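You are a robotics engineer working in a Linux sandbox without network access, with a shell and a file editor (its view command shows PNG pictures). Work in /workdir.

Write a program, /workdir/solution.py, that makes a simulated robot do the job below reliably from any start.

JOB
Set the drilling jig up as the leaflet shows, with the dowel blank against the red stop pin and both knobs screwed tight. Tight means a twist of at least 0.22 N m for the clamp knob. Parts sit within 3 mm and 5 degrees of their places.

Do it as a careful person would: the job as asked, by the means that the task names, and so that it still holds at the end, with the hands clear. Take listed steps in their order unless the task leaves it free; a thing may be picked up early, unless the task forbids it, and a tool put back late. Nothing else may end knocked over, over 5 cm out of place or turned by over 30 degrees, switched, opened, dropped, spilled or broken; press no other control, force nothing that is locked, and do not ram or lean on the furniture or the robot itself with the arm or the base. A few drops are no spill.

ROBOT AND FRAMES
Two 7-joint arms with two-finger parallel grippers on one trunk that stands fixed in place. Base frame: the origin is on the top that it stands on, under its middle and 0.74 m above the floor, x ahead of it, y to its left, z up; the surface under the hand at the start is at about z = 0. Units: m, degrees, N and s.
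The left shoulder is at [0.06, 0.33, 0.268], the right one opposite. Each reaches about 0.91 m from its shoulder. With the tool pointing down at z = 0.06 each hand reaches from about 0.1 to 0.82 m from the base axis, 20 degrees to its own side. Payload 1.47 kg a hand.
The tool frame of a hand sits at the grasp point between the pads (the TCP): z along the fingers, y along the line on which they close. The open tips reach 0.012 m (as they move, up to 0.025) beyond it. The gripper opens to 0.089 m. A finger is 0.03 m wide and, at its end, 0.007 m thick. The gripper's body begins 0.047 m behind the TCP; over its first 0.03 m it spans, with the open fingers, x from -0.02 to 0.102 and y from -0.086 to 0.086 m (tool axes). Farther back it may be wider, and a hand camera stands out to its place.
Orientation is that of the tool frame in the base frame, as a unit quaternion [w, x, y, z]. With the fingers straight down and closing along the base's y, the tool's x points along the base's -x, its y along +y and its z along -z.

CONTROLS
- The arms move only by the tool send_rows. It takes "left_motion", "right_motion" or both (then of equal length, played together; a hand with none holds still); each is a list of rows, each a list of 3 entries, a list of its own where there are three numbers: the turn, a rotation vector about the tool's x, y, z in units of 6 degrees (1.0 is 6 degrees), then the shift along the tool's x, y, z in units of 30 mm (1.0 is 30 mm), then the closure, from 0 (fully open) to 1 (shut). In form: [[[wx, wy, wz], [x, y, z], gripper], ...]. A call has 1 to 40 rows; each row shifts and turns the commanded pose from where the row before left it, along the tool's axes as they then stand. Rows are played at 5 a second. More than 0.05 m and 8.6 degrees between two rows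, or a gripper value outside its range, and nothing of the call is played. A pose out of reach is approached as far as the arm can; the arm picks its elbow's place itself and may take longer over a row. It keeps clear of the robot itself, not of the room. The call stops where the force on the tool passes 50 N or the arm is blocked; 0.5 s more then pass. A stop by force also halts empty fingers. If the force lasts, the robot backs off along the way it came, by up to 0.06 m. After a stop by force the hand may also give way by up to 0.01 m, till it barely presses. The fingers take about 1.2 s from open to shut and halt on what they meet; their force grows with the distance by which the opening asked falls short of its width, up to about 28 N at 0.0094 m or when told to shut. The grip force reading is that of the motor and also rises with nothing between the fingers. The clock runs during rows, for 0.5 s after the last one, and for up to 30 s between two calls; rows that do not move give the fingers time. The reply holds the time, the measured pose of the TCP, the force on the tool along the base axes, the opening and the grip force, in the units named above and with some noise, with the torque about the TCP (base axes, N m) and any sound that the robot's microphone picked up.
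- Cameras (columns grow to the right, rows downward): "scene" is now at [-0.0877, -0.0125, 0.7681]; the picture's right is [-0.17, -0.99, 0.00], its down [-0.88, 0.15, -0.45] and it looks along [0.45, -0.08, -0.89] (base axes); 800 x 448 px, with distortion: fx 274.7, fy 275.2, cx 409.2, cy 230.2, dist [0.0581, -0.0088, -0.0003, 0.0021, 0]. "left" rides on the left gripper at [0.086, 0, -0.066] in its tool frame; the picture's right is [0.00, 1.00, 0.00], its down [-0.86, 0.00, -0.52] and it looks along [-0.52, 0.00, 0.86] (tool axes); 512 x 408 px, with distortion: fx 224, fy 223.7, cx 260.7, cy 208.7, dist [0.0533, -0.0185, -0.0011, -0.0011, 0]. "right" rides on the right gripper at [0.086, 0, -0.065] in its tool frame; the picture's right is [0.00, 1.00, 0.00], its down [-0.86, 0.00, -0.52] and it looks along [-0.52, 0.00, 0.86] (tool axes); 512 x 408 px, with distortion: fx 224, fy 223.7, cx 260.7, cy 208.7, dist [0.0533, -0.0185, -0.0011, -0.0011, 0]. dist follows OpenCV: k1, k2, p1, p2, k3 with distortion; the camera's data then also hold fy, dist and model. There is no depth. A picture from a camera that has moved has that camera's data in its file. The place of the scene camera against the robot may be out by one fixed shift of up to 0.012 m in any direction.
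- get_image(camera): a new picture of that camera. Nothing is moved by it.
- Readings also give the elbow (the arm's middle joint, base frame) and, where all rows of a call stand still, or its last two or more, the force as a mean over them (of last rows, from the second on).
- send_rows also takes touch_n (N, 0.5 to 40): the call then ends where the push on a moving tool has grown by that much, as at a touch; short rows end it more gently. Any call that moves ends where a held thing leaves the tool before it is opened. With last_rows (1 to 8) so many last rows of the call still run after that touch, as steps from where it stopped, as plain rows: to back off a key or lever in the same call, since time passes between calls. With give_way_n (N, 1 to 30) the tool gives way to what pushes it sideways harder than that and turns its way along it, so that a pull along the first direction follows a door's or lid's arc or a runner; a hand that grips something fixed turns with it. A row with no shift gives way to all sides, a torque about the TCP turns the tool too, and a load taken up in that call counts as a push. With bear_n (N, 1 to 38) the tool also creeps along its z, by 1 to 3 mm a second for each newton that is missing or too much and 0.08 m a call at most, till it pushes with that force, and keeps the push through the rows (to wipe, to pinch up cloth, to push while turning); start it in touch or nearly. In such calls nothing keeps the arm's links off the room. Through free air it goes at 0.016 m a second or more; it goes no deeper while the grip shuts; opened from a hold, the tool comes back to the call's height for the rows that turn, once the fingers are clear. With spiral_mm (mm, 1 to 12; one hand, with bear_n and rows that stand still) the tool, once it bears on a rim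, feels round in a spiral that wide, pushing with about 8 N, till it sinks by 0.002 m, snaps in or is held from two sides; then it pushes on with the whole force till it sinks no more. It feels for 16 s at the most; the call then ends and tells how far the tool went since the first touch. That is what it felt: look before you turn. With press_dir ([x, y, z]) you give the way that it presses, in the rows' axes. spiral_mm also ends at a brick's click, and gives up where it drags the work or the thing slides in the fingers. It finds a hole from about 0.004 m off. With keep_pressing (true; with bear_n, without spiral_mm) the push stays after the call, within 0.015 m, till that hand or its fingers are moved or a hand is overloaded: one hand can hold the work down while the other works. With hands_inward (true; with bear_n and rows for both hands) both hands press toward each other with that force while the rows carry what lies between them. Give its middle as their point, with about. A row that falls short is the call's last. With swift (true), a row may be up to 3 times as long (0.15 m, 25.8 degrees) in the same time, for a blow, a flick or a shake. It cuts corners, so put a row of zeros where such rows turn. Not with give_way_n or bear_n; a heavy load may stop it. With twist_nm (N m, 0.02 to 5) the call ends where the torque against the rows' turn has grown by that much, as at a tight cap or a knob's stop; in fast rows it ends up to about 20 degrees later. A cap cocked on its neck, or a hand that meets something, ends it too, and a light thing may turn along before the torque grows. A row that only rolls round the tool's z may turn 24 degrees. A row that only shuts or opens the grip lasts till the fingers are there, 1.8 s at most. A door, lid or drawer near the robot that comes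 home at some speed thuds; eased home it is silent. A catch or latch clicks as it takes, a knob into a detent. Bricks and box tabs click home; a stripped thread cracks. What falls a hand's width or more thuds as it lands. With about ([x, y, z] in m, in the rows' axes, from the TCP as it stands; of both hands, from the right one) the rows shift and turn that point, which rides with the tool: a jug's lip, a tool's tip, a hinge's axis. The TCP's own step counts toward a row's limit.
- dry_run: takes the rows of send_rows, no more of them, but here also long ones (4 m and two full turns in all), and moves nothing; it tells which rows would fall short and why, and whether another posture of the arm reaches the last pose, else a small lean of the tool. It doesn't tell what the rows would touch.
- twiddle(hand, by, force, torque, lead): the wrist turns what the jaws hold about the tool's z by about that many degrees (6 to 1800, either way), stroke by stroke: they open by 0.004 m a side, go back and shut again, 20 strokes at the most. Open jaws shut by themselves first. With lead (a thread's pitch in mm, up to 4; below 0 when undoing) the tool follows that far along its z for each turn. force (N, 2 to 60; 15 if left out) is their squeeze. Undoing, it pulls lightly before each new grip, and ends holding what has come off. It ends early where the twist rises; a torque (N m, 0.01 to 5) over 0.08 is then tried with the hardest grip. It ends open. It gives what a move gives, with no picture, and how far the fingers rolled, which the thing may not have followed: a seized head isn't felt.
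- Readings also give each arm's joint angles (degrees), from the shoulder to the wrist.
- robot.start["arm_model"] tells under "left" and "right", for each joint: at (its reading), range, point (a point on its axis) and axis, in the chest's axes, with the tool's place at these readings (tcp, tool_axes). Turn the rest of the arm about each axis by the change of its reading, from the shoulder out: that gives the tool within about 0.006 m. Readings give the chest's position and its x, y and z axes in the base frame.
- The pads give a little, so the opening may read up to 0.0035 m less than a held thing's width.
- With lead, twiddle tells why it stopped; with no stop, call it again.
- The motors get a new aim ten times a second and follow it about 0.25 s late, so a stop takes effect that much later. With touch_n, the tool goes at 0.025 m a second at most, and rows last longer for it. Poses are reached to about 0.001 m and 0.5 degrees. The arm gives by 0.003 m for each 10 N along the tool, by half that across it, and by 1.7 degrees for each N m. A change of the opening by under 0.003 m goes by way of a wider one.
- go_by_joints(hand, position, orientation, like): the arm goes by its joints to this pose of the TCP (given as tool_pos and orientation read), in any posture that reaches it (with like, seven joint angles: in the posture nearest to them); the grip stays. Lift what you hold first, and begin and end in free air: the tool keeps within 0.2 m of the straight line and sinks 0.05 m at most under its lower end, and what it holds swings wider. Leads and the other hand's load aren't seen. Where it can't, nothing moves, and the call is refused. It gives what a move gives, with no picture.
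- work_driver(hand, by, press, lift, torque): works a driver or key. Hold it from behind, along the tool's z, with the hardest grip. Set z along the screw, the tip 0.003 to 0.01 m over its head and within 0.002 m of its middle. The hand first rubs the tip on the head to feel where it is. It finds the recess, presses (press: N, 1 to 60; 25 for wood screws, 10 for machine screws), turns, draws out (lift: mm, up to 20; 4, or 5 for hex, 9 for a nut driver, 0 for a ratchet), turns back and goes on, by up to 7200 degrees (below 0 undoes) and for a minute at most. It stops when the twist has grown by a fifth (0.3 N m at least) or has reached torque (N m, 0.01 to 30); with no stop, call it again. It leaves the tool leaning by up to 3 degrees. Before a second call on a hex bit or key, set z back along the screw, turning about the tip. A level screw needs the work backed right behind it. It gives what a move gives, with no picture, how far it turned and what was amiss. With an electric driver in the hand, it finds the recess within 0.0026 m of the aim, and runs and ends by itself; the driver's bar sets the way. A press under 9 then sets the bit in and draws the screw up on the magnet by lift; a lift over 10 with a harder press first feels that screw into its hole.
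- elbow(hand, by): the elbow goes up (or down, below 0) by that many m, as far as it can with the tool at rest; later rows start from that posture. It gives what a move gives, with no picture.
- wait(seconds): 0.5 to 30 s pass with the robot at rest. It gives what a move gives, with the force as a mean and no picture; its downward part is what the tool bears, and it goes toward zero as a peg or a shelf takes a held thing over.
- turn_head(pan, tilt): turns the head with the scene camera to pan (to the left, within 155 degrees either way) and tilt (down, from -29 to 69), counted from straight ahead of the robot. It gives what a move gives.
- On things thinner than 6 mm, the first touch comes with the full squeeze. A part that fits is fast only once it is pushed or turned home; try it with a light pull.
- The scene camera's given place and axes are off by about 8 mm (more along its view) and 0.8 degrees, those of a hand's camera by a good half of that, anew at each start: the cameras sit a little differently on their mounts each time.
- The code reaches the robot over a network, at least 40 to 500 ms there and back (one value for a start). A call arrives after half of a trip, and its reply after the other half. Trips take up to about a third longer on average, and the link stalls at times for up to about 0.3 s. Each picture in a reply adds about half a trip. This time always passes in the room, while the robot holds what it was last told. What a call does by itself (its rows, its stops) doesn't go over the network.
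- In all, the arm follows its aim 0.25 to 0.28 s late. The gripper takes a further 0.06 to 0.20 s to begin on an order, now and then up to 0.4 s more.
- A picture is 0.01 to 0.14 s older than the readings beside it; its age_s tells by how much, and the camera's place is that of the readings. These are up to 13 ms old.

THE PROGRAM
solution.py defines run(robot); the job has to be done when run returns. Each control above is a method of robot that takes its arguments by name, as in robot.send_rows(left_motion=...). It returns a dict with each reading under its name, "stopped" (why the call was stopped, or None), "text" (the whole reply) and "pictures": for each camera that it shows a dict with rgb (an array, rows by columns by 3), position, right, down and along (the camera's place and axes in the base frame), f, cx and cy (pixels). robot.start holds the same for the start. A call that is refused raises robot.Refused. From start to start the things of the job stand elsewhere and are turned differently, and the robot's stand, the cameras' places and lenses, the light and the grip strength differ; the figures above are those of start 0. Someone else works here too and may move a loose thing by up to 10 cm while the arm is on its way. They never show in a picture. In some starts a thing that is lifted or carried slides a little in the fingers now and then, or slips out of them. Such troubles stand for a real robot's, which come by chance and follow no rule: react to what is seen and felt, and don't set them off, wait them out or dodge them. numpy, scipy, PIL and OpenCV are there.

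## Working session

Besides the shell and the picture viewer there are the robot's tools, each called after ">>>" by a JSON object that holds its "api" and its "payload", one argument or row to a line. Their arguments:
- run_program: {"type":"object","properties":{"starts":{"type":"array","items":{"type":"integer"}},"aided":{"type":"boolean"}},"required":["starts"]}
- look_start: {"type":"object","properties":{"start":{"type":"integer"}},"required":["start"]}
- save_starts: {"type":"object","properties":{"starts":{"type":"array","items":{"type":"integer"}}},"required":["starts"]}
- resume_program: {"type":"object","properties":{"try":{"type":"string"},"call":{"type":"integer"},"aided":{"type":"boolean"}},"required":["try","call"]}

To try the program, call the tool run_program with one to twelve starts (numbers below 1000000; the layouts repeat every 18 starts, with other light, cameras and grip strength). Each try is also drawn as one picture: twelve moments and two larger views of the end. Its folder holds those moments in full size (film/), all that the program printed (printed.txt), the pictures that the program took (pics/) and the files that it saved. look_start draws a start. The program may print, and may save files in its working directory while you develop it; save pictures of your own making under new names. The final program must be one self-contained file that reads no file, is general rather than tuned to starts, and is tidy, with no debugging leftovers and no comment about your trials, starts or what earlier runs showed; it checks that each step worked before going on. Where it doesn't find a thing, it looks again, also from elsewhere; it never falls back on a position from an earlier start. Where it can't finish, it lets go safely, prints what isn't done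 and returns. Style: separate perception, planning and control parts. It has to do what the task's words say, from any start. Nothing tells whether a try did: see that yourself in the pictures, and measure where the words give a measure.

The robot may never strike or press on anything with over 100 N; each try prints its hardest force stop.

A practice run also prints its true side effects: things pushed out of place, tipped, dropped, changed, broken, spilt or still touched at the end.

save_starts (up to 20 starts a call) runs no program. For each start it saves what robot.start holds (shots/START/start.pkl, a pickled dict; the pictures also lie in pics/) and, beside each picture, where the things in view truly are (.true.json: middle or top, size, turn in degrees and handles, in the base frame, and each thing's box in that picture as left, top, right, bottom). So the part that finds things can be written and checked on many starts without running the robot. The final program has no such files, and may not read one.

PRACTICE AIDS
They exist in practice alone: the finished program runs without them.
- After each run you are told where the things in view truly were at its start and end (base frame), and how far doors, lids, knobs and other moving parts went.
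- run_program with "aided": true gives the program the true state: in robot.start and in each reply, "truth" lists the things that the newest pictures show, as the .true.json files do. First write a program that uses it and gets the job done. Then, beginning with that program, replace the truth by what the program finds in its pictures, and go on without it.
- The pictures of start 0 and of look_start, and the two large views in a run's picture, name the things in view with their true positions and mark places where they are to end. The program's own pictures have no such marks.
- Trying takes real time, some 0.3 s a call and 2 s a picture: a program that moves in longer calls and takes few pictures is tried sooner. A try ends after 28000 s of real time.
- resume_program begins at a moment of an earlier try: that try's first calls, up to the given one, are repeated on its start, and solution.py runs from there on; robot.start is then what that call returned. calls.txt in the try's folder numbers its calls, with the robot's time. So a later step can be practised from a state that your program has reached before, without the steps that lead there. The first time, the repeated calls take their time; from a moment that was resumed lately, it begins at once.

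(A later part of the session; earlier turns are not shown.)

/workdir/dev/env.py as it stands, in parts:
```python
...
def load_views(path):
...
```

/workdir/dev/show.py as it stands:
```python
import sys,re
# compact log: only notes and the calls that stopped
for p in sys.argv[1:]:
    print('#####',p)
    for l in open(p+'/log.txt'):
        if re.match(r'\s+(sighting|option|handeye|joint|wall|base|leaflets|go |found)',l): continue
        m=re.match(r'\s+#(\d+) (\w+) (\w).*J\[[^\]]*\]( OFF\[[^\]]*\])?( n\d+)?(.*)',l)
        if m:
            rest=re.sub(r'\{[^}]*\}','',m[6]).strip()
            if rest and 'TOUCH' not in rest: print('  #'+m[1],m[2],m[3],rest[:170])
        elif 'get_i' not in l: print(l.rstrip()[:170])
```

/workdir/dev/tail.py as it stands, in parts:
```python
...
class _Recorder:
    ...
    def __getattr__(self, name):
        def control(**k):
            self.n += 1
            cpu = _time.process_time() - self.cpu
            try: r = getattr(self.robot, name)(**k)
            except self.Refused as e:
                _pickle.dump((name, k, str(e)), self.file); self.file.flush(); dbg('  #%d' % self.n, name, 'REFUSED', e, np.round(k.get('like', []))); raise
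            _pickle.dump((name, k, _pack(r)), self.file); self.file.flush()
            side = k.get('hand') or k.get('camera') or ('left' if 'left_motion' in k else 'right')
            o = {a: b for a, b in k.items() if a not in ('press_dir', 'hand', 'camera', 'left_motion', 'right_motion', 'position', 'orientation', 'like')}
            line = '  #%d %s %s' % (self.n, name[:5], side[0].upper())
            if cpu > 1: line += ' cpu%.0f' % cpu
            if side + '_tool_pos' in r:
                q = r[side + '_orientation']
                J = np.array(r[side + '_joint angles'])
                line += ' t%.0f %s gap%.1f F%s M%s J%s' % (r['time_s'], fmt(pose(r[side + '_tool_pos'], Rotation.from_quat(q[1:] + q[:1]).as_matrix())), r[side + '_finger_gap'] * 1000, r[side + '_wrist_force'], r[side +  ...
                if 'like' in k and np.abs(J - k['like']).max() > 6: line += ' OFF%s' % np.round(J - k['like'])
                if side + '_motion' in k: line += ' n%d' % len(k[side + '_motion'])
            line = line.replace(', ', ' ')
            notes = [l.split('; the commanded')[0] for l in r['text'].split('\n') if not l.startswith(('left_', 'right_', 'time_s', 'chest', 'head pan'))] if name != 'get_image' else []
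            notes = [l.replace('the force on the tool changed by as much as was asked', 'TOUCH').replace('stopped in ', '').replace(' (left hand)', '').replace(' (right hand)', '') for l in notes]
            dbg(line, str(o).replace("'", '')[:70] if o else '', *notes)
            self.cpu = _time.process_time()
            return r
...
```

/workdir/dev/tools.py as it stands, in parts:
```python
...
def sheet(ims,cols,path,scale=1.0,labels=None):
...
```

>>> {"api": "run_program", "payload": {
  "starts": [7,12,13],
  "aided": true
}}

```text
start 7: the program ran to its end; ended at 623 s after 283 calls; force stops 0; side effects: none; picture: runs/009_start7/film.png
truly, at the start (base frame, m): grooved backer middle [0.43, 0.168, 0.015], turned 72.0 degrees; tail cradle middle [0.308, -0.311, 0.015], turned -64.0 degrees; stop pin middle [0.441, -0.401, 0.033], turned -77.0 degrees; dowel blank middle [0.45, -0.153, 0.028], turned -88.0 degrees; guide bridge middle [0.239, 0.151, 0.011], turned -157.0 degrees; drill bushing middle [0.566, -0.428, 0.016], turned -91.0 degrees; thick washer middle [0.207, -0.31, 0.004], turned 98.0 degrees; drill bushing middle [0.154, -0.43, 0.016], turned -122.0 degrees; thick washer middle [0.184, -0.242, 0.004], turned -53.0 degrees; clamp knob middle [0.214, -0.422, 0.009], turned -16.0 degrees; clamp knob middle [0.318, -0.4, 0.009], turned -152.0 degrees; pin stand middle [0.441, -0.401, 0.008], turned -77.0 degrees; single dowel rest middle [0.45, -0.153, 0.009], turned -88.0 degrees; drilling jig leaflet middle [0.617, -0.132, 0.133], turned -90.0 degrees
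truly, at the end (base frame, m): grooved backer middle [0.335, -0.084, 0.025], turned 90.0 degrees; tail cradle middle [0.335, -0.238, 0.025], turned -90.0 degrees; stop pin middle [0.335, -0.007, 0.039], turned -16.0 degrees; dowel blank middle [0.335, -0.14, 0.044], turned -90.0 degrees; guide bridge middle [0.336, -0.084, 0.072], turned 90.0 degrees; drill bushing middle [0.336, -0.104, 0.078], turned -61.0 degrees; thick washer middle [0.302, -0.099, 0.087], turned -4.0 degrees; drill bushing middle [0.336, -0.065, 0.078], turned -167.0 degrees; thick washer middle [0.448, -0.115, 0.009], turned 129.0 degrees; clamp knob middle [0.214, -0.422, 0.009], turned -16.0 degrees; clamp knob middle [0.319, -0.399, 0.009], turned -152.0 degrees; pin stand middle [0.441, -0.401, 0.008], turned -77.0 degrees; single dowel rest middle [0.45, -0.153, 0.009], turned -88.0 degrees; drilling jig leaflet middle [0.617, -0.132, 0.133], turned -90.0 degrees; thumb nut middle [0.3, 0.271, 0.009], turned -90.0 degrees; small gear middle [0.37, 0.295, 0.02], turned -70.0 degrees
the left hand fell short of its place
the right hand missed the clamp knob
the right hand missed the clamp knob
the right hand missed the clamp knob
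the right hand missed the clamp knob

start 12: the program ran to its end; ended at 642 s after 286 calls; force stops 0; side effects: none; picture: runs/009_start12/film.png
truly, at the start (base frame, m): grooved backer middle [0.346, 0.218, 0.015], turned -4.0 degrees; tail cradle middle [0.141, -0.23, 0.015], turned -151.0 degrees; stop pin middle [0.406, -0.231, 0.033], turned -71.0 degrees; dowel blank middle [0.421, -0.049, 0.028], turned -88.0 degrees; guide bridge middle [0.186, 0.214, 0.011], turned -4.0 degrees; drill bushing middle [0.334, -0.333, 0.016], turned 55.0 degrees; thick washer middle [0.196, -0.103, 0.004], turned 92.0 degrees; drill bushing middle [0.224, -0.354, 0.016], turned -166.0 degrees; thick washer middle [0.148, 0.028, 0.004], turned 59.0 degrees; clamp knob middle [0.304, -0.235, 0.009], turned 167.0 degrees; clamp knob middle [0.369, -0.399, 0.009], turned 91.0 degrees; pin stand middle [0.406, -0.231, 0.008], turned -71.0 degrees; drilling jig leaflet middle [0.567, -0.032, 0.133], turned -90.0 degrees; single dowel rest middle [0.421, -0.049, 0.009], turned -88.0 degrees; thumb nut middle [0.39, 0.371, 0.009], turned -90.0 degrees; small gear middle [0.32, 0.395, 0.02], turned -70.0 degrees
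truly, at the end (base frame, m): grooved backer middle [0.285, 0.016, 0.025], turned -90.0 degrees; tail cradle middle [0.285, -0.138, 0.025], turned 90.0 degrees; stop pin middle [0.285, 0.093, 0.039], turned -56.0 degrees; dowel blank middle [0.285, -0.04, 0.045], turned -90.0 degrees; guide bridge middle [0.285, 0.016, 0.072], turned -90.0 degrees; drill bushing middle [0.285, -0.003, 0.078], turned 115.0 degrees; thick washer middle [0.232, 0.016, 0.087], turned 108.0 degrees; drill bushing middle [0.285, 0.035, 0.078], turned -137.0 degrees; thick washer middle [0.337, 0.016, 0.087], turned 89.0 degrees; clamp knob middle [0.305, -0.235, 0.009], turned 167.0 degrees; clamp knob middle [0.369, -0.399, 0.009], turned 91.0 degrees; pin stand middle [0.405, -0.231, 0.008], turned -71.0 degrees; single dowel rest middle [0.421, -0.049, 0.009], turned -88.0 degrees; drilling jig leaflet middle [0.567, -0.032, 0.133], turned -90.0 degrees
the right arm refused a move: it found no way there; nothing moved
the left hand missed the clamp knob
the left hand missed the clamp knob
the left hand missed the clamp knob
the left hand missed the clamp knob

start 13: the program ran to its end; ended at 171 s after 94 calls; force stops 0; side effects: bore cradle is still touched; picture: runs/009_start13/film.png
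truly, at the start (base frame, m): grooved backer middle [0.436, -0.032, 0.015], turned -81.0 degrees; tail cradle middle [0.272, -0.69, 0.015], turned 170.0 degrees; stop pin middle [0.356, -0.564, 0.033], turned -104.0 degrees; dowel blank middle [0.356, -0.341, 0.028], turned -89.0 degrees; guide bridge middle [0.146, -0.052, 0.011], turned 102.0 degrees; drill bushing middle [0.108, -0.476, 0.016], turned 162.0 degrees; thick washer middle [0.046, -0.584, 0.004], turned -168.0 degrees; drill bushing middle [0.106, -0.229, 0.016], turned -18.0 degrees; thick washer middle [0.365, -0.657, 0.004], turned 82.0 degrees; clamp knob middle [0.214, -0.616, 0.009], turned -128.0 degrees; clamp knob middle [0.382, -0.723, 0.009], turned 151.0 degrees; thumb nut middle [0.34, 0.072, 0.009], turned -90.0 degrees; small gear middle [0.27, 0.096, 0.02], turned -70.0 degrees; thumb nut middle [0.2, 0.072, 0.009], turned -90.0 degrees; pin stand middle [0.356, -0.564, 0.008], turned -104.0 degrees; small gear middle [0.34, 0.143, 0.02], turned -50.0 degrees
truly, at the end (base frame, m): grooved backer middle [0.235, -0.283, 0.025], turned -90.0 degrees; tail cradle middle [0.434, -0.708, 0.238], turned -160.0 degrees; dowel blank middle [0.356, -0.341, 0.028], turned -89.0 degrees; guide bridge middle [0.146, -0.052, 0.011], turned 102.0 degrees; drill bushing middle [0.108, -0.476, 0.016], turned 162.0 degrees; thick washer middle [0.046, -0.584, 0.004], turned -168.0 degrees; drill bushing middle [0.106, -0.229, 0.016], turned -18.0 degrees; thick washer middle [0.365, -0.657, 0.004], turned 82.0 degrees; clamp knob middle [0.214, -0.616, 0.009], turned -128.0 degrees; clamp knob middle [0.382, -0.723, 0.009], turned 151.0 degrees; drilling jig leaflet middle [0.509, -0.338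, 0.133], turned -89.0 degrees; rope twister leaflet middle [0.517, 0.328, 0.133], turned -90.0 degrees; small gear middle [0.27, 0.168, 0.02], turned -90.0 degrees; axle cap middle [0.375, 0.264, 0.008], turned -90.0 degrees; single dowel rest middle [0.356, -0.341, 0.009], turned -89.0 degrees; axle cap middle [0.375, 0.212, 0.008], turned -90.0 degrees
the right arm refused a move: it found no way there; nothing moved
still holding
```

```bash
cd /workdir && python3 dev/show.py runs/009_start7 runs/009_start12 runs/009_start13 | sed 's/ entry / e/; s/ seat / s/' | awk '/^   at/{printf "%s", $0; a=1; next} {if(a)print ""; a=0; print}' | sed 's/  */ /g' | cut -c1-150
```

```text
##### runs/009_start7
 #3 send_ L left joints allow a turn about the tool's z of: [270.0, -270.0]
 #6 send_ R right joints allow a turn about the tool's z of: [150.0, -200.0]
 #9 send_ R right joints allow a turn about the tool's z of: [50.0, -350.0]
 #12 send_ R right joints allow a turn about the tool's z of: [160.0, -290.0]
 #15 send_ R right joints allow a turn about the tool's z of: [240.0, -210.0]
 #18 send_ R right joints allow a turn about the tool's z of: [280.0, -200.0]
 #21 send_ R right joints allow a turn about the tool's z of: [350.0, -80.0]
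 #24 send_ R right joints allow a turn about the tool's z of: [270.0, -270.0]
 #28 send_ R right joints allow a turn about the tool's z of: [180.0, -310.0]
 #32 send_ R right joints allow a turn about the tool's z of: [270.0, -270.0]
 #34 send_ L left joints allow a turn about the tool's z of: [290.0, -180.0]
 #37 send_ L left joints allow a turn about the tool's z of: [200.0, -140.0]
 #40 send_ L left joints allow a turn about the tool's z of: [300.0, -50.0]
 #43 send_ L left joints allow a turn about the tool's z of: [340.0, -50.0]
 #46 send_ L left joints allow a turn about the tool's z of: [220.0, -140.0]
 #49 send_ L left joints allow a turn about the tool's z of: [130.0, -230.0]
== backer
 #52 send_ L left joints allow a turn about the tool's z of: [180.0, -160.0]
 seen [429.6 167.5 -0.0 | -107.7 0.0 -0.0] [-0.0 -0.1 -0.0 | 0.0 0.0 -0.0] 0.7
 #54 send_ L left joints allow a turn about the tool's z of: [180.0, -160.0]
 #55 send_ L left joints allow a turn about the tool's z of: [190.0, -210.0]
 #56 send_ L left joints allow a turn about the tool's z of: [190.0, -210.0]
 #57 send_ L left joints allow a turn about the tool's z of: [180.0, -170.0]
 #59 send_ L left joints allow a turn about the tool's z of: [240.0, -120.0]
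 in hand [-0.2 -0.1 -0.0 | -0.0 -0.1 0.3] 0.74 [-0.2 -0.1 -0.0 | -0.0 -0.1 0.3] 0.74 [-0.0 -9.5 -5.7 | -0.0 -0.0 -3.8] 0.59
 #61 send_ L left joints allow a turn about the tool's z of: [270.0, -160.0]
 #62 send_ L left joints allow a turn about the tool's z of: [270.0, -160.0]
 at [ 0.3 0. 14. ] e17.8 s10.0 at [ 0.2 -0.1 10.3] e17.8 s10.0
 #64 send_ L left joints allow a turn about the tool's z of: [270.0, -160.0]
 #65 send_ L left joints allow a turn about the tool's z of: [240.0, -120.0]
 placed [-45.8 0.2 10.0 | 0.1 -0.3 -0.2] (-46.3, 0, 10.0) 0.67
== tail cradle
 #67 send_ L left joints allow a turn about the tool's z of: [240.0, -120.0]
 #70 send_ L left joints allow a turn about the tool's z of: [190.0, -180.0]
 seen [308.2 -311.1 -0.0 | -64.1 -0.0 0.0] [0.1 0.0 -0.0 | -0.3 0.0 -0.0] 0.55
 #72 send_ L left joints allow a turn about the tool's z of: [190.0, -180.0]
 #73 send_ L left joints allow a turn about the tool's z of: [200.0, -190.0]
 #74 send_ L left joints allow a turn about the tool's z of: [200.0, -190.0]
 #75 send_ L left joints allow a turn about the tool's z of: [190.0, -180.0]
 #77 send_ L left joints allow a turn about the tool's z of: [160.0, -220.0]
 in hand [-0.8 0.2 -0.7 | 0.0 0.1 -0.0] 0.68 [-1.1 0.2 -1.0 | 0.0 0.1 -0.0] 0.69 [-0.3 0.1 -0.6 | -0.0 -3.2 0.0] 0.56
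 #79 send_ L left joints allow a turn about the tool's z of: [170.0, -220.0]
 at [ 0.2 -0.1 17.2] e17.8 s10.0
 #81 send_ L left joints allow a turn about the tool's z of: [170.0, -230.0] the left tool went since the first touch: [-0.0002, 0.0022, -0.0079] row 
 at [-1.3 0.1 9.1] e17.8 s10.0 at [-1.3 0.6 9.2] e17.8 s10.0
 #83 send_ L left joints allow a turn about the tool's z of: [170.0, -230.0]
 #84 send_ L left joints allow a turn about the tool's z of: [160.0, -220.0]
 placed [106.9 0.2 9.3 | 0.1 -0.1 -0.4] (107.2, 0, 10.0) 0.67
== stop pin
 #89 send_ L left joints allow a turn about the tool's z of: [270.0, -270.0]
 #90 send_ R right joints allow a turn about the tool's z of: [270.0, -270.0]
 #93 send_ R right joints allow a turn about the tool's z of: [170.0, -180.0]
 seen [440.9 -400.8 4.0 | -15.0 -0.0 0.0] [0.2 -0.5 -0.0 | -0.0 0.0 0.0] 0.69
 #95 send_ R right joints allow a turn about the tool's z of: [170.0, -180.0]
 #96 send_ R right joints allow a turn about the tool's z of: [170.0, -180.0]
 #97 send_ R right joints allow a turn about the tool's z of: [170.0, -180.0]
 #98 send_ R right joints allow a turn about the tool's z of: [170.0, -180.0]
 #101 send_ R right joints allow a turn about the tool's z of: [170.0, -180.0]
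 in hand [0.1 -0.0 -0.4 | -0.0 0.1 0.0] 0.56 [-5.2 -0.2 -2.2 | -0.0 3.7 -0.0] 0.54 [-7.6 -0.1 -7.1 | 0.0 -0.1 0.0] 0.46
 #103 send_ R right joints allow a turn about the tool's z of: [170.0, -180.0]
 #104 send_ R right joints allow a turn about the tool's z of: [170.0, -180.0]
 at [-0.4 0.4 22.3] e26.4 s8 at [-0.5 0.6 9.5] e26.4 s8
 #106 send_ R right joints allow a turn about the tool's z of: [170.0, -180.0]
 #107 send_ R right joints allow a turn about the tool's z of: [170.0, -180.0]
 placed [-123.9 0.5 9.5 | 135.1 0.1 0.8] (-122.3, 0, 8) 0.59
== dowel blank
 #109 send_ R right joints allow a turn about the tool's z of: [170.0, -180.0]
 #112 send_ R right joints allow a turn about the tool's z of: [240.0, -100.0]
 seen [450.4 -151.6 12.0 | -88.0 -0.0 -0.0] [-0.5 0.6 -0.0 | -0.0 -0.0 -0.0] 0.81
 #114 send_ R right joints allow a turn about the tool's z of: [240.0, -100.0]
 #115 send_ R right joints allow a turn about the tool's z of: [290.0, -110.0]
 #116 send_ R right joints allow a turn about the tool's z of: [290.0, -110.0]
 #117 send_ R right joints allow a turn about the tool's z of: [240.0, -100.0]
 #119 send_ R right joints allow a turn about the tool's z of: [280.0, -170.0]
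 in hand [-0.0 0.2 -0.7 | -0.0 -0.2 -0.0] 0.74 [4.5 0.2 -1.2 | -0.1 0.3 -0.0] 0.78 [9.0 0.2 -1.8 | -0.1 0.8 -0.0] 0.78
 #121 send_ R right joints allow a turn about the tool's z of: [240.0, -120.0]
 #122 send_ R right joints allow a turn about the tool's z of: [240.0, -120.0]
 at [ 3.7 0.2 30. ] e34.3 s28.3 at [ 2.9 0.5 27.7] e34.3 s28.3
 #124 send_ R right joints allow a turn about the tool's z of: [240.0, -120.0]
 at [-1.8 -0.1 28.2] e34.3 s28.3
 #126 send_ R right joints allow a turn about the tool's z of: [240.0, -120.0]
 #127 send_ R right joints allow a turn about the tool's z of: [280.0, -170.0]
 placed [9.3 -0.0 29.5 | -0.1 0.6 0.2] (10.600000000000009, 0, np.float64(28.32741699796952)) 0.83
== guide bridge
 #130 send_ L left joints allow a turn about the tool's z of: [270.0, -270.0]
 #131 send_ R right joints allow a turn about the tool's z of: [280.0, -170.0]
 #134 send_ R right joints allow a turn about the tool's z of: [250.0, -140.0]
 seen [238.5 151.0 -0.0 | 22.6 0.0 0.0] [-0.3 0.6 -0.0 | 0.1 0.0 0.0] 0.88
 #136 send_ R right joints allow a turn about the tool's z of: [250.0, -140.0]
 #137 send_ R right joints allow a turn about the tool's z of: [250.0, -170.0]
 #138 send_ R right joints allow a turn about the tool's z of: [250.0, -170.0]
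 #139 send_ R right joints allow a turn about the tool's z of: [250.0, -140.0]
 #141 send_ R right joints allow a turn about the tool's z of: [140.0, -220.0]
 in hand [0.1 -0.6 -0.5 | 0.1 -0.0 -0.2] 0.79 [0.1 -0.6 -0.5 | 0.1 -0.0 -0.2] 0.79 [0.1 -0.7 -0.5 | 0.1 -0.0 -0.3] 0.79
 #143 send_ R right joints allow a turn about the tool's z of: [140.0, -220.0]
 #144 send_ R right joints allow a turn about the tool's z of: [140.0, -220.0]
 at [ 0.1 0.6 94.8] e100.2 s60.6 at [-0.1 0.8 60.4] e100.2 s60.6
 #146 send_ R right joints allow a turn about the tool's z of: [130.0, -220.0]
 #147 send_ R right joints allow a turn about the tool's z of: [140.0, -260.0]
 placed [-46.4 0.8 60.2 | 0.1 0.2 -0.1] (-46.3, 0, 60.65) 0.78
== drill bushing
 #149 send_ R right joints allow a turn about the tool's z of: [140.0, -260.0]
 #152 send_ R right joints allow a turn about the tool's z of: [200.0, -240.0]
 seen [153.6 -429.7 -0.0 | -30.0 0.0 0.0] [0.1 -0.3 0.0 | 0.0 0.0 0.0] 0.67
 #154 send_ R right joints allow a turn about the tool's z of: [200.0, -240.0]
 #155 send_ R right joints allow a turn about the tool's z of: [190.0, -180.0]
 #156 send_ R right joints allow a turn about the tool's z of: [190.0, -180.0]
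 #157 send_ R right joints allow a turn about the tool's z of: [200.0, -240.0]
 #160 send_ R right joints allow a turn about the tool's z of: [100.0, -330.0]
 in hand [-0.4 -0.1 -0.5 | -0.0 -0.8 0.0] 0.62 [-0.9 -0.1 -1.0 | -0.0 -2.0 0.0] 0.60 [-6.9 -0.1 -2.7 | 0.0 0.2 0.0] 0.50
 #162 send_ R right joints allow a turn about the tool's z of: [100.0, -250.0]
 #163 send_ R right joints allow a turn about the tool's z of: [110.0, -250.0]
 at [-1.2 0.8 78.5] e82.7 s61.7 at [-1. -0.6 62.4] e82.7 s61.7
 #165 send_ R right joints allow a turn about the tool's z of: [110.0, -240.0]
 #166 send_ R right joints allow a turn about the tool's z of: [100.0, -330.0]
 placed [-65.5 -0.5 63.2 | 14.9 0.8 0.1] (-65.3, 0, 61.650000000000006) 0.73
== drill bushing
 #168 send_ R right joints allow a turn about the tool's z of: [100.0, -330.0]
 #172 send_ R right joints allow a turn about the tool's z of: [100.0, -290.0]
 seen [566.6 -427.7 0.0 | -90.0 -0.0 -0.0] [0.3 0.7 -0.0 | 0.0 -0.0 -0.0] 0.71
 #174 send_ R right joints allow a turn about the tool's z of: [100.0, -290.0]
 #175 send_ R right joints allow a turn about the tool's z of: [130.0, -290.0]
 #176 send_ R right joints allow a turn about the tool's z of: [130.0, -290.0]
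 #177 send_ R right joints allow a turn about the tool's z of: [100.0, -290.0]
 #181 send_ R right joints allow a turn about the tool's z of: [80.0, -320.0]
 in hand [0.3 -0.0 0.4 | -0.0 0.4 0.0] 0.54 [-3.7 -0.0 -10.4 | -0.0 -8.1 0.0] 0.39 [0.1 -0.1 -8.0 | -0.0 -11.7 0.0] 0.42
 #183 send_ R right joints allow a turn about the tool's z of: [80.0, -320.0]
 at [-0.4 -0.3 82.2] e82.7 s61.7
 #185 send_ R right joints allow a turn about the tool's z of: [80.0, -280.0] the right tool went since the first touch: [0.0018, -0.0022, -0.0002] ro
 at [ 1.5 1.3 63. ] e82.7 s61.7 at [ 1.3 1.3 63. ] e82.7 s61.7
 #187 send_ R right joints allow a turn about the tool's z of: [80.0, -280.0]
 #188 send_ R right joints allow a turn about the tool's z of: [80.0, -320.0]
 placed [-26.4 1.2 63.4 | 30.4 0.4 0.0] (-27.299999999999997, 0, 61.650000000000006) 0.7
== washer
 #192 send_ R right joints allow a turn about the tool's z of: [270.0, -270.0]
 #193 send_ L left joints allow a turn about the tool's z of: [270.0, -270.0]
 #198 send_ L left joints allow a turn about the tool's z of: [60.0, -190.0]
 seen [207.7 -310.5 0.0 | -75.0 -0.0 -0.0] [0.8 -0.0 -0.0 | -0.0 -0.0 -0.0] 0.9
 #200 send_ L left joints allow a turn about the tool's z of: [60.0, -190.0]
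 #201 send_ L left hand out of reach, approached as far as the arm can: row 16 (row 16: the arm would meet the robot's body; short by 0.004 m and 0.0 
!! the left hand fell short of its place
 #202 send_ R right joints allow a turn about the tool's z of: [70.0, -270.0]
 #203 send_ L left joints allow a turn about the tool's z of: [60.0, -190.0]
 #204 send_ L left joints allow a turn about the tool's z of: [60.0, -190.0]
== washer
 #205 send_ L left joints allow a turn about the tool's z of: [60.0, -190.0]
 #207 send_ L left joints allow a turn about the tool's z of: [90.0, -160.0]
 seen [207.7 -310.4 -0.0 | -45.0 -0.0 -0.0] [-0.1 0.1 -0.0 | -0.0 -0.0 -0.0] 0.92
 #209 send_ L left joints allow a turn about the tool's z of: [90.0, -160.0]
 #210 send_ L left joints allow a turn about the tool's z of: [10.0, -120.0]
 #211 send_ L left joints allow a turn about the tool's z of: [90.0, -150.0]
 #212 send_ L left joints allow a turn about the tool's z of: [90.0, -160.0]
 #215 send_ L left joints allow a turn about the tool's z of: [210.0, -140.0]
 in hand [0.3 -0.0 0.0 | -0.0 0.2 0.0] 0.31 [-7.0 0.1 -8.0 | -0.0 0.1 0.0] 0.46 [-5.3 0.0 -5.8 | 0.0 -4.1 -0.0] 0.44
 #217 send_ L left joints allow a turn about the tool's z of: [210.0, -140.0]
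 #218 send_ L left joints allow a turn about the tool's z of: [210.0, -140.0]
 at [ 0.1 0.3 96.9] e100.2 s82.7 at [ 0.4 -0.3 93.8] e100.2 s82.7
 #220 send_ L left joints allow a turn about the tool's z of: [210.0, -150.0]
 #221 send_ L left joints allow a turn about the tool's z of: [200.0, -140.0]
 placed [-45.6 -52.1 93.0 | 59.9 0.3 -0.0] (-46.3, -52.9, 82.65) 0.07
== washer
 #223 send_ L left joints allow a turn about the tool's z of: [200.0, -140.0]
 #225 send_ L left joints allow a turn about the tool's z of: [60.0, -170.0]
 seen [184.5 -242.1 -0.0 | -45.0 0.0 -0.0] [0.3 -0.5 -0.0 | -0.0 -0.0 0.0] 0.88
 #227 send_ L left joints allow a turn about the tool's z of: [60.0, -170.0]
 #228 send_ L left joints allow a turn about the tool's z of: [60.0, -160.0]
 #229 send_ L left joints allow a turn about the tool's z of: [60.0, -160.0]
 #230 send_ L left joints allow a turn about the tool's z of: [60.0, -170.0]
 #232 send_ L left joints allow a turn about the tool's z of: [220.0, -140.0]
 in hand [1.3 0.0 -0.8 | 0.0 0.4 -0.0] 0.33 [-9.1 -0.0 -11.8 | -0.0 -0.1 0.0] 0.36 [-4.3 0.0 -6.9 | -0.0 -7.8 -0.0] 0.41
 #234 send_ L left joints allow a turn about the tool's z of: [240.0, -150.0]
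 at [-0.6 0. 96.6] e100.2 s82.7 at [-0.3 0.1 96.6] e100.2 s82.7
 #237 send_ L left joints allow a turn about the tool's z of: [240.0, -150.0]
 #238 send_ L left joints allow a turn about the tool's z of: [240.0, -150.0]
 placed [-45.2 53.7 95.8 | 74.9 -0.0 -0.0] (-46.3, 52.9, 82.65) 0.09
== clamp knob
 #242 send_ L left joints allow a turn about the tool's z of: [270.0, -270.0]
 #243 send_ R right joints allow a turn about the tool's z of: [270.0, -270.0]
 #246 send_ R right joints allow a turn about the tool's z of: [210.0, -240.0]
 seen [318.2 -399.8 0.0 | -31.5 -0.0 -0.0] [-0.2 0.0 -0.0 | -0.1 0.0 -0.0] 0.82
 #248 send_ R right joints allow a turn about the tool's z of: [210.0, -240.0]
 #249 send_ R right joints allow a turn about the tool's z of: [190.0, -240.0]
 #250 send_ R right joints allow a turn about the tool's z of: [190.0, -240.0]
!! the right hand missed the clamp knob
 #251 send_ R right joints allow a turn about the tool's z of: [190.0, -240.0]
 #252 send_ R right joints allow a turn about the tool's z of: [210.0, -240.0]
 #253 send_ L left joints allow a turn about the tool's z of: [270.0, -270.0]
== clamp knob
 #254 send_ R right joints allow a turn about the tool's z of: [210.0, -240.0]
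 #256 send_ R right joints allow a turn about the tool's z of: [150.0, -300.0]
 seen [318.8 -399.6 0.0 | -92.1 -0.0 -0.0] [-0.2 0.6 0.0 | -0.7 -0.0 0.0] 0.83
 #258 send_ R right joints allow a turn about the tool's z of: [150.0, -300.0]
 #259 send_ R right joints allow a turn about the tool's z of: [130.0, -300.0]
 #260 send_ R right joints allow a turn about the tool's z of: [130.0, -300.0]
!! the right hand missed the clamp knob
 #261 send_ R right joints allow a turn about the tool's z of: [130.0, -300.0]
 #262 send_ R right joints allow a turn about the tool's z of: [150.0, -300.0]
 #263 send_ L left joints allow a turn about the tool's z of: [270.0, -270.0]
== clamp knob
 #264 send_ R right joints allow a turn about the tool's z of: [150.0, -300.0]
 #266 send_ R right joints allow a turn about the tool's z of: [270.0, -180.0]
< truncated lines 203-282 >
...ints allow a turn about the tool's z of: [170.0, -230.0]
 #105 send_ L left joints allow a turn about the tool's z of: [170.0, -200.0]
 at [-0. 0. 23.4] e26.4 s8 at [0.3 0.2 9.7] e26.4 s8
 #107 send_ L left joints allow a turn about the tool's z of: [170.0, -200.0]
 #108 send_ L left joints allow a turn about the tool's z of: [210.0, -230.0]
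 placed [-122.7 0.7 10.0 | 29.9 0.1 0.8] (-122.3, 0, 8) 0.59
== dowel blank
 #110 send_ L left joints allow a turn about the tool's z of: [210.0, -230.0]
 #113 send_ L left joints allow a turn about the tool's z of: [140.0, -250.0]
 seen [420.6 -50.3 12.0 | -87.6 -0.0 -0.0] [1.0 0.2 -0.0 | -0.0 -0.0 -0.0] 0.92
 #115 send_ L left joints allow a turn about the tool's z of: [140.0, -250.0]
 #116 send_ L left joints allow a turn about the tool's z of: [170.0, -250.0]
 #117 send_ L left joints allow a turn about the tool's z of: [170.0, -250.0]
 #118 send_ L left joints allow a turn about the tool's z of: [140.0, -250.0]
 #120 send_ L left joints allow a turn about the tool's z of: [140.0, -200.0]
 in hand [0.0 -0.4 -0.5 | -0.1 0.3 0.0] 0.87 [-6.0 -0.4 -0.4 | -0.1 0.3 0.0] 0.87 [-9.0 -0.4 -1.1 | -0.1 -0.2 0.0] 0.88
 #122 send_ L left joints allow a turn about the tool's z of: [150.0, -210.0]
 #123 send_ L left joints allow a turn about the tool's z of: [150.0, -210.0]
 at [ 3.1 0.2 30.8] e34.3 s28.3 at [ 2.8 -0.5 27.9] e34.3 s28.3
 #125 send_ L left joints allow a turn about the tool's z of: [150.0, -210.0]
 at [ 0.6 -0.1 28.4] e34.3 s28.3
 #127 send_ L left joints allow a turn about the tool's z of: [150.0, -210.0]
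 #128 send_ L left joints allow a turn about the tool's z of: [140.0, -200.0]
 placed [10.8 -0.5 27.4 | -0.1 0.4 0.2] (10.600000000000009, 0, np.float64(28.32741699796952)) 0.87
== guide bridge
 #132 send_ L left joints allow a turn about the tool's z of: [270.0, -270.0]
 #135 go_by_joints REFUSED it found no way there; nothing moved [ 93. 21. -18. 101. 7. 59. -14.]
!! the right arm refused a move: it found no way there; nothing moved
 #136 send_ L left joints allow a turn about the tool's z of: [270.0, -270.0]
== guide bridge
 #139 send_ R right joints allow a turn about the tool's z of: [210.0, -30.0]
 seen [186.4 214.2 -0.0 | -4.4 0.0 0.0] [-0.2 -0.1 -0.0 | 0.0 0.0 -0.0] 0.89
 #141 send_ R right joints allow a turn about the tool's z of: [210.0, -30.0]
 #142 send_ R right joints allow a turn about the tool's z of: [200.0, -20.0]
 #143 send_ R right joints allow a turn about the tool's z of: [200.0, -20.0]
 #144 send_ R right joints allow a turn about the tool's z of: [210.0, -30.0]
 #146 send_ R right joints allow a turn about the tool's z of: [120.0, -230.0]
 in hand [0.3 -0.7 -0.6 | -0.0 0.0 -0.5] 0.84 [0.3 -0.7 -0.6 | -0.0 0.0 -0.5] 0.84 [0.3 -0.8 -0.6 | -0.0 0.0 -0.6] 0.84
 #148 send_ R right joints allow a turn about the tool's z of: [110.0, -230.0]
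 #149 send_ R right joints allow a turn about the tool's z of: [110.0, -230.0]
 at [-0.7 0.1 96.4] e100.2 s60.6 at [ 0.4 0.1 60.2] e100.2 s60.6
 #151 send_ R right joints allow a turn about the tool's z of: [120.0, -230.0]
 #152 send_ R right joints allow a turn about the tool's z of: [110.0, -230.0]
 placed [-46.0 0.0 60.6 | -0.0 0.1 -0.3] (-46.3, 0, 60.65) 0.88
== drill bushing
 #157 send_ R right joints allow a turn about the tool's z of: [270.0, -270.0]
 #158 send_ L left joints allow a turn about the tool's z of: [270.0, -270.0]
 #163 send_ L left joints allow a turn about the tool's z of: [90.0, -180.0]
 seen [223.5 -354.2 -0.0 | -75.0 -0.0 -0.0] [0.5 -0.3 -0.0 | -0.0 -0.0 0.0] 0.83
 #165 send_ L left joints allow a turn about the tool's z of: [90.0, -180.0]
 #166 send_ L left joints allow a turn about the tool's z of: [80.0, -180.0]
 #167 send_ L left joints allow a turn about the tool's z of: [80.0, -180.0]
 #168 send_ L left joints allow a turn about the tool's z of: [90.0, -180.0]
 #173 send_ L left joints allow a turn about the tool's z of: [190.0, -210.0]
 in hand [0.3 -0.3 0.6 | 0.0 0.5 0.0] 0.53 [-0.1 -0.0 -7.9 | -0.0 -11.9 -0.0] 0.41 [-2.8 -0.0 -8.4 | -0.0 -8.1 -0.0] 0.41
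 #175 send_ L left joints allow a turn about the tool's z of: [190.0, -170.0]
 #176 send_ L left joints allow a turn about the tool's z of: [190.0, -170.0]
 at [ 0.3 0. 78.4] e82.7 s61.7 at [ 0.9 0.7 63.7] e82.7 s61.7
 #178 send_ L left joints allow a turn about the tool's z of: [190.0, -170.0]
 #179 send_ L left joints allow a turn about the tool's z of: [190.0, -170.0]
 placed [-64.2 1.0 64.3 | 44.8 0.0 0.4] (-65.3, 0, 61.650000000000006) 0.79
== drill bushing
 #183 send_ L left joints allow a turn about the tool's z of: [280.0, -270.0]
 #184 send_ R right joints allow a turn about the tool's z of: [270.0, -270.0]
 #187 send_ R right joints allow a turn about the tool's z of: [220.0, -220.0]
 seen [334.1 -332.9 -0.0 | 0.0 0.0 0.0] [0.5 -0.2 0.0 | -0.0 0.0 0.0] 0.75
 #189 send_ R right joints allow a turn about the tool's z of: [220.0, -220.0]
 #190 send_ R right joints allow a turn about the tool's z of: [210.0, -220.0]
 #191 send_ R right joints allow a turn about the tool's z of: [210.0, -220.0]
 #192 send_ R right joints allow a turn about the tool's z of: [220.0, -220.0]
 #195 send_ R right joints allow a turn about the tool's z of: [180.0, -170.0]
 in hand [-0.1 -0.1 0.5 | 0.0 0.5 0.0] 0.50 [-5.0 0.1 -8.9 | -0.0 -4.3 -0.0] 0.38 [-3.8 0.0 -8.8 | -0.0 -8.1 -0.0] 0.42
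 #197 send_ R right joints allow a turn about the tool's z of: [180.0, -170.0]
 #198 send_ R right joints allow a turn about the tool's z of: [180.0, -170.0]
 at [-0.1 -0.4 79.6] e82.7 s61.7 at [-0. 0.5 63.5] e82.7 s61.7
 #200 send_ R right joints allow a turn about the tool's z of: [180.0, -170.0]
 #201 send_ R right joints allow a turn about the tool's z of: [180.0, -170.0]
 placed [-27.9 0.7 63.8 | 149.8 0.1 0.1] (-27.299999999999997, 0, 61.650000000000006) 0.76
== washer
 #205 send_ R right joints allow a turn about the tool's z of: [270.0, -280.0]
 #206 send_ L left joints allow a turn about the tool's z of: [280.0, -270.0]
 #209 send_ L left joints allow a turn about the tool's z of: [250.0, -100.0]
 seen [195.8 -103.0 0.0 | -0.0 -0.0 -0.0] [0.1 -0.5 -0.0 | 0.0 -0.0 -0.0] 0.93
 #211 send_ L left joints allow a turn about the tool's z of: [250.0, -100.0]
 #212 send_ L left joints allow a turn about the tool's z of: [290.0, -140.0]
 #213 send_ L left joints allow a turn about the tool's z of: [290.0, -140.0]
 #214 send_ L left joints allow a turn about the tool's z of: [250.0, -100.0]
 #216 send_ L left joints allow a turn about the tool's z of: [300.0, -100.0]
 in hand [0.0 -0.1 -0.2 | 0.0 -0.1 -0.0] 0.46 [-8.6 -0.1 -7.8 | -0.0 3.6 0.0] 0.43 [-6.0 -0.1 -5.6 | 0.0 0.3 0.0] 0.42
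 #218 send_ L left joints allow a turn about the tool's z of: [300.0, -100.0]
 #219 send_ L left joints allow a turn about the tool's z of: [260.0, -100.0]
 at [ 0.3 -0. 96.6] e100.2 s82.7 at [ 0.1 0.2 82.6] e100.2 s82.7
 #221 send_ L left joints allow a turn about the tool's z of: [260.0, -100.0]
 #222 send_ L left joints allow a turn about the tool's z of: [300.0, -150.0]
 placed [-46.1 -52.6 82.3 | 105.1 -0.2 0.1] (-46.3, -52.9, 82.65) 0.94
== washer
 #224 send_ L left joints allow a turn about the tool's z of: [300.0, -150.0]
 #227 send_ L left joints allow a turn about the tool's z of: [80.0, -360.0]
 seen [147.6 27.8 -0.0 | 150.0 -0.0 0.0] [0.6 0.1 -0.0 | -0.0 -0.0 0.0] 0.93
 #229 send_ L left joints allow a turn about the tool's z of: [80.0, -360.0]
 #230 send_ L left joints allow a turn about the tool's z of: [40.0, -310.0]
 #231 send_ L left joints allow a turn about the tool's z of: [40.0, -310.0]
 #232 send_ L left joints allow a turn about the tool's z of: [80.0, -360.0]
 #235 send_ L left joints allow a turn about the tool's z of: [40.0, -300.0]
 in hand [0.0 -0.0 -0.1 | 0.0 -0.0 0.0] 0.35 [-0.1 -0.0 -0.2 | 0.0 -3.7 0.0] 0.43 [2.6 -0.0 1.7 | 0.0 -7.5 0.0] 0.35
 #237 send_ L left joints allow a turn about the tool's z of: [40.0, -300.0]
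 at [ 0.1 0.7 97.7] e100.2 s82.7
 #239 send_ L left joints allow a turn about the tool's z of: [40.0, -300.0] the left tool went since the first touch: [0.0006, -0.0003, -0.0161] row 
 at [ 0.5 2.4 80.7] e100.2 s82.7 at [ 0.4 2.1 80.7] e100.2 s82.7
 #241 send_ L left joints allow a turn about the tool's z of: [40.0, -300.0]
 #242 send_ L left joints allow a turn about the tool's z of: [40.0, -300.0]
 placed [-46.3 54.3 80.4 | -89.9 0.7 0.5] (-46.3, 52.9, 82.65) 0.9
== clamp knob
 #245 send_ R right joints allow a turn about the tool's z of: [300.0, -300.0]
 #246 send_ L left joints allow a turn about the tool's z of: [40.0, -300.0]
 #249 send_ L left joints allow a turn about the tool's z of: [70.0, -330.0]
 seen [304.4 -234.9 -0.0 | 167.3 0.0 0.0] [-0.6 -0.2 0.0 | 0.6 0.0 0.0] 0.64
 #251 send_ L left joints allow a turn about the tool's z of: [70.0, -330.0]
 #252 send_ L left joints allow a turn about the tool's z of: [80.0, -330.0]
 #253 send_ L left joints allow a turn about the tool's z of: [80.0, -330.0]
!! the left hand missed the clamp knob
 #254 send_ R right joints allow a turn about the tool's z of: [200.0, -300.0]
 #255 send_ L left joints allow a turn about the tool's z of: [80.0, -330.0]
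 #256 send_ L left joints allow a turn about the tool's z of: [70.0, -330.0]
== clamp knob
 #257 send_ L left joints allow a turn about the tool's z of: [70.0, -330.0]
 #259 send_ L left joints allow a turn about the tool's z of: [130.0, -270.0]
 seen [304.4 -234.5 -0.0 | -132.6 0.0 0.0] [-0.2 -0.3 -0.0 | 0.1 0.0 0.0] 0.67
 #261 send_ L left joints allow a turn about the tool's z of: [130.0, -270.0]
 #262 send_ L left joints allow a turn about the tool's z of: [140.0, -270.0]
 #263 send_ L left joints allow a turn about the tool's z of: [140.0, -270.0]
!! the left hand missed the clamp knob
 #264 send_ R right joints allow a turn about the tool's z of: [200.0, -300.0]
 #265 send_ L left joints allow a turn about the tool's z of: [140.0, -270.0]
 #266 send_ L left joints allow a turn about the tool's z of: [130.0, -270.0]
== clamp knob
 #267 send_ L left joints allow a turn about the tool's z of: [130.0, -270.0]
 #269 send_ L left joints allow a turn about the tool's z of: [190.0, -200.0]
 seen [304.6 -235.1 -0.0 | -73.5 -0.0 0.0] [0.7 -0.0 -0.0 | -0.8 0.0 0.0] 0.64
 #271 send_ L left joints allow a turn about the tool's z of: [190.0, -200.0]
 #272 send_ L left joints allow a turn about the tool's z of: [190.0, -210.0]
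 #273 send_ L left joints allow a turn about the tool's z of: [190.0, -210.0]
!! the left hand missed the clamp knob
 #274 send_ R right joints allow a turn about the tool's z of: [200.0, -300.0]
 #275 send_ L left joints allow a turn about the tool's z of: [190.0, -210.0]
 #276 send_ L left joints allow a turn about the tool's z of: [190.0, -200.0]
== clamp knob
 #277 send_ L left joints allow a turn about the tool's z of: [190.0, -200.0]
 #279 send_ L left joints allow a turn about the tool's z of: [250.0, -140.0]
 seen [304.7 -235.8 -0.0 | -12.4 -0.0 -0.0] [0.3 -0.6 -0.0 | 1.1 0.0 0.0] 0.56
 #281 send_ L left joints allow a turn about the tool's z of: [250.0, -140.0]
 #282 send_ L left joints allow a turn about the tool's z of: [260.0, -150.0]
 #283 send_ L left joints allow a turn about the tool's z of: [260.0, -150.0]
!! the left hand missed the clamp knob
 #284 send_ R right joints allow a turn about the tool's z of: [200.0, -300.0]
 #285 send_ L left joints allow a turn about the tool's z of: [260.0, -150.0]
 #286 send_ L left joints allow a turn about the tool's z of: [250.0, -140.0]
real s 716 cpu 93
##### runs/009_start13
 #3 send_ L left joints allow a turn about the tool's z of: [270.0, -270.0]
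 #6 send_ R right joints allow a turn about the tool's z of: [260.0, -260.0]
 #9 send_ R right joints allow a turn about the tool's z of: [70.0, -250.0]
 #12 send_ R right joints allow a turn about the tool's z of: [180.0, -260.0]
 #15 send_ R right joints allow a turn about the tool's z of: [210.0, -200.0]
 #18 send_ R right joints allow a turn about the tool's z of: [190.0, -200.0]
 #22 send_ R right joints allow a turn about the tool's z of: [360.0, -50.0]
 #25 send_ R right joints allow a turn about the tool's z of: [310.0, -190.0]
 #29 send_ R right joints allow a turn about the tool's z of: [150.0, -300.0]
 #32 send_ R right joints allow a turn about the tool's z of: [270.0, -270.0]
 #35 send_ L left joints allow a turn about the tool's z of: [250.0, -100.0]
 #38 send_ L left joints allow a turn about the tool's z of: [230.0, -120.0]
 #42 send_ R right joints allow a turn about the tool's z of: [240.0, -270.0]
 #44 send_ L left joints allow a turn about the tool's z of: [320.0, -40.0]
 #48 send_ R right joints allow a turn about the tool's z of: [220.0, -270.0]
 #51 send_ L left joints allow a turn about the tool's z of: [200.0, -50.0]
 #54 send_ L left joints allow a turn about the tool's z of: [120.0, -130.0]
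 #57 send_ R right joints allow a turn about the tool's z of: [120.0, -270.0]
 #59 send_ L left joints allow a turn about the tool's z of: [150.0, -230.0]
== backer
 #64 send_ L left joints allow a turn about the tool's z of: [260.0, -130.0]
 seen [436.0 -32.1 0.0 | -80.9 0.0 -0.0] [-0.0 -0.1 -0.0 | -0.1 0.0 -0.0] 0.68
 #66 send_ L left joints allow a turn about the tool's z of: [260.0, -130.0]
 #67 send_ L left joints allow a turn about the tool's z of: [270.0, -160.0]
 #68 send_ L left joints allow a turn about the tool's z of: [270.0, -160.0]
 #69 send_ L left joints allow a turn about the tool's z of: [260.0, -130.0]
 #72 send_ L left joints allow a turn about the tool's z of: [270.0, -110.0]
 in hand [-0.0 0.3 -0.3 | -0.0 -0.0 0.1] 0.78 [-0.0 0.3 -0.3 | -0.0 -0.0 0.1] 0.78 [-0.0 -4.5 -3.3 | -0.0 -0.0 -2.2] 0.61
 #74 send_ L left joints allow a turn about the tool's z of: [280.0, -120.0]
 #75 send_ L left joints allow a turn about the tool's z of: [160.0, -120.0]
 at [ 0.3 -0.5 13.8] e17.8 s10.0 at [-0.5 -0.1 9.8] e17.8 s10.0
 #77 send_ L left joints allow a turn about the tool's z of: [280.0, -120.0]
 #78 send_ L left joints allow a turn about the tool's z of: [270.0, -110.0]
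 placed [-47.0 0.6 9.8 | 0.1 0.4 1.2] (-46.3, 0, 10.0) 0.68
== tail cradle
 #83 send_ L left joints allow a turn about the tool's z of: [270.0, -270.0]
 #84 send_ R right joints allow a turn about the tool's z of: [270.0, -270.0]
 #87 send_ R right joints allow a turn about the tool's z of: [220.0, -120.0]
 seen [271.9 -689.8 -0.0 | -10.5 -0.0 0.0] [-0.4 -0.3 -0.0 | -0.5 -0.0 -0.0] 0.58
 #89 send_ R right joints allow a turn about the tool's z of: [220.0, -120.0]
 #90 send_ R right joints allow a turn about the tool's z of: [270.0, -130.0]
 #91 send_ R right joints allow a turn about the tool's z of: [270.0, -130.0]
 #92 send_ R right joints allow a turn about the tool's z of: [220.0, -120.0]
 #94 go_by_joints REFUSED it found no way there; nothing moved [-82. -21. 35. 143. -95. -17. -6.]
!! the right arm refused a move: it found no way there; nothing moved
EXIT still holding
real s 252 cpu 60
```

```bash
cd /workdir && sed -i "s/if not l.startswith(('left_',/if 'joints allow' not in l and not l.startswith(('left_',/" dev/tail.py && f(){ grep -E "^  #($2) " runs/$1/log.txt | sed 's/[a-z]* joints allow[^]]*]//; s/ F\[[^]]*\] M\[[^]]*\]//' | cut -c1-230; }; f 009_start7 "198|201|210|250|260"; f 009_start12 "131|134|135|137|138|253"; grep -B3 "#135" runs/009_start12/log.txt | grep " go "; f 009_start13 "92|93|94"; grep -B3 "#94" runs/009_start13/log.txt | grep " go "
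cat > tmp/t4.py <<'EOF'
exec(open('dev/env.py').read())
ims=[]
for run,ns in (('009_start7',(216,233,161,102)),('009_start12',(217,236,250,222))):
    H,V,C=load_views('runs/'+run)
    for v in V['left']+V['right']:
        if v.n in ns: ims.append(v.rgb[110:330,150:370].astype(np.uint8))
sheet(ims,4,'tmp/a.png',1.7)
EOF
python3 tmp/t4.py
```

```text
  #198 send_ L t439 [208.1 -309.9 103.9 | -74.9 0.1 179.9] gap38.1 J[75 44 3 74 -2 62 3] n2  
  #201 send_ L t445 [207.5 -309.7 47.7 | -74.9 0.1 179.9] gap38.1 J[75 48 3 76 -2 56 3] n21 {touch_n: 5} left hand out of reach, approached as far as the arm can: row 16 (row 16: the arm would meet the robot's body; short by 0.004
  #210 send_ L t466 [208.8 -309.9 25.0 | -45.1 0.2 179.9] gap38.3 J[78 51 -1 76 1 54 31] n21 {touch_n: 5} 
  #250 send_ R t545 [318.9 -399.7 28.5 | -31.6 0.0 180.0] gap33.9 J[-15 -11 0 170 0 22 17] n4  
  #260 send_ R t568 [318.1 -400.0 28.2 | -92.3 0.0 -180.0] gap33.9 J[-16 -11 1 170 1 21 77] n4  
  #131 go_by L t297 [306.1 373.2 440.0 | 9.9 0.0 179.8] gap39.4 J[-10 -38 0 115 0 104 0] 
  #134 go_by R t303 [420.3 -31.7 169.6 | 48.9 18.3 168.8] gap88.7 J[96 28 -59 105 10 76 -18] 
  #135 go_by_joints REFUSED it found no way there; nothing moved [ 93.  21. -18. 101.   7.  59. -14.]
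  #137 go_by R cpu1 t308 [333.1 101.9 114.6 | 68.3 11.2 173.7] gap88.7 J[90 26 -33 105 7 62 -14] 
  #138 go_by R t309 [186.9 214.7 97.1 | 85.5 0.3 180.0] gap88.7 J[86 26 -10 105 6 50 -12] 
  #253 send_ L t562 [303.9 -234.8 28.2 | 167.3 0.0 -179.9] gap34.1 J[64 42 4 91 -3 47 -124] n4  
 go right [186.6 214.3 97.0 | 85.5 -0.0 -180.0] [ 89.  26. -13. 106.   7.  49. -14.] route 2
  #92 send_ R t169 [270.0 -689.7 110.8 | -10.4 0.0 180.0] gap49.9 J[-58 0 -2 138 0 42 -49] n14  
  #93 go_by R t171 [429.8 -697.5 252.6 | 20.8 0.1 140.7] gap49.9 J[-60 -9 17 136 -40 22 -29] 
  #94 go_by_joints REFUSED it found no way there; nothing moved [-82. -21.  35. 143. -95. -17.  -6.]
 go right [235.2 -437.2 154.9 | 90.1 -0.0 180.0] [-100.  -31.   50.  149. -151.  -56.   18.] route 2
```

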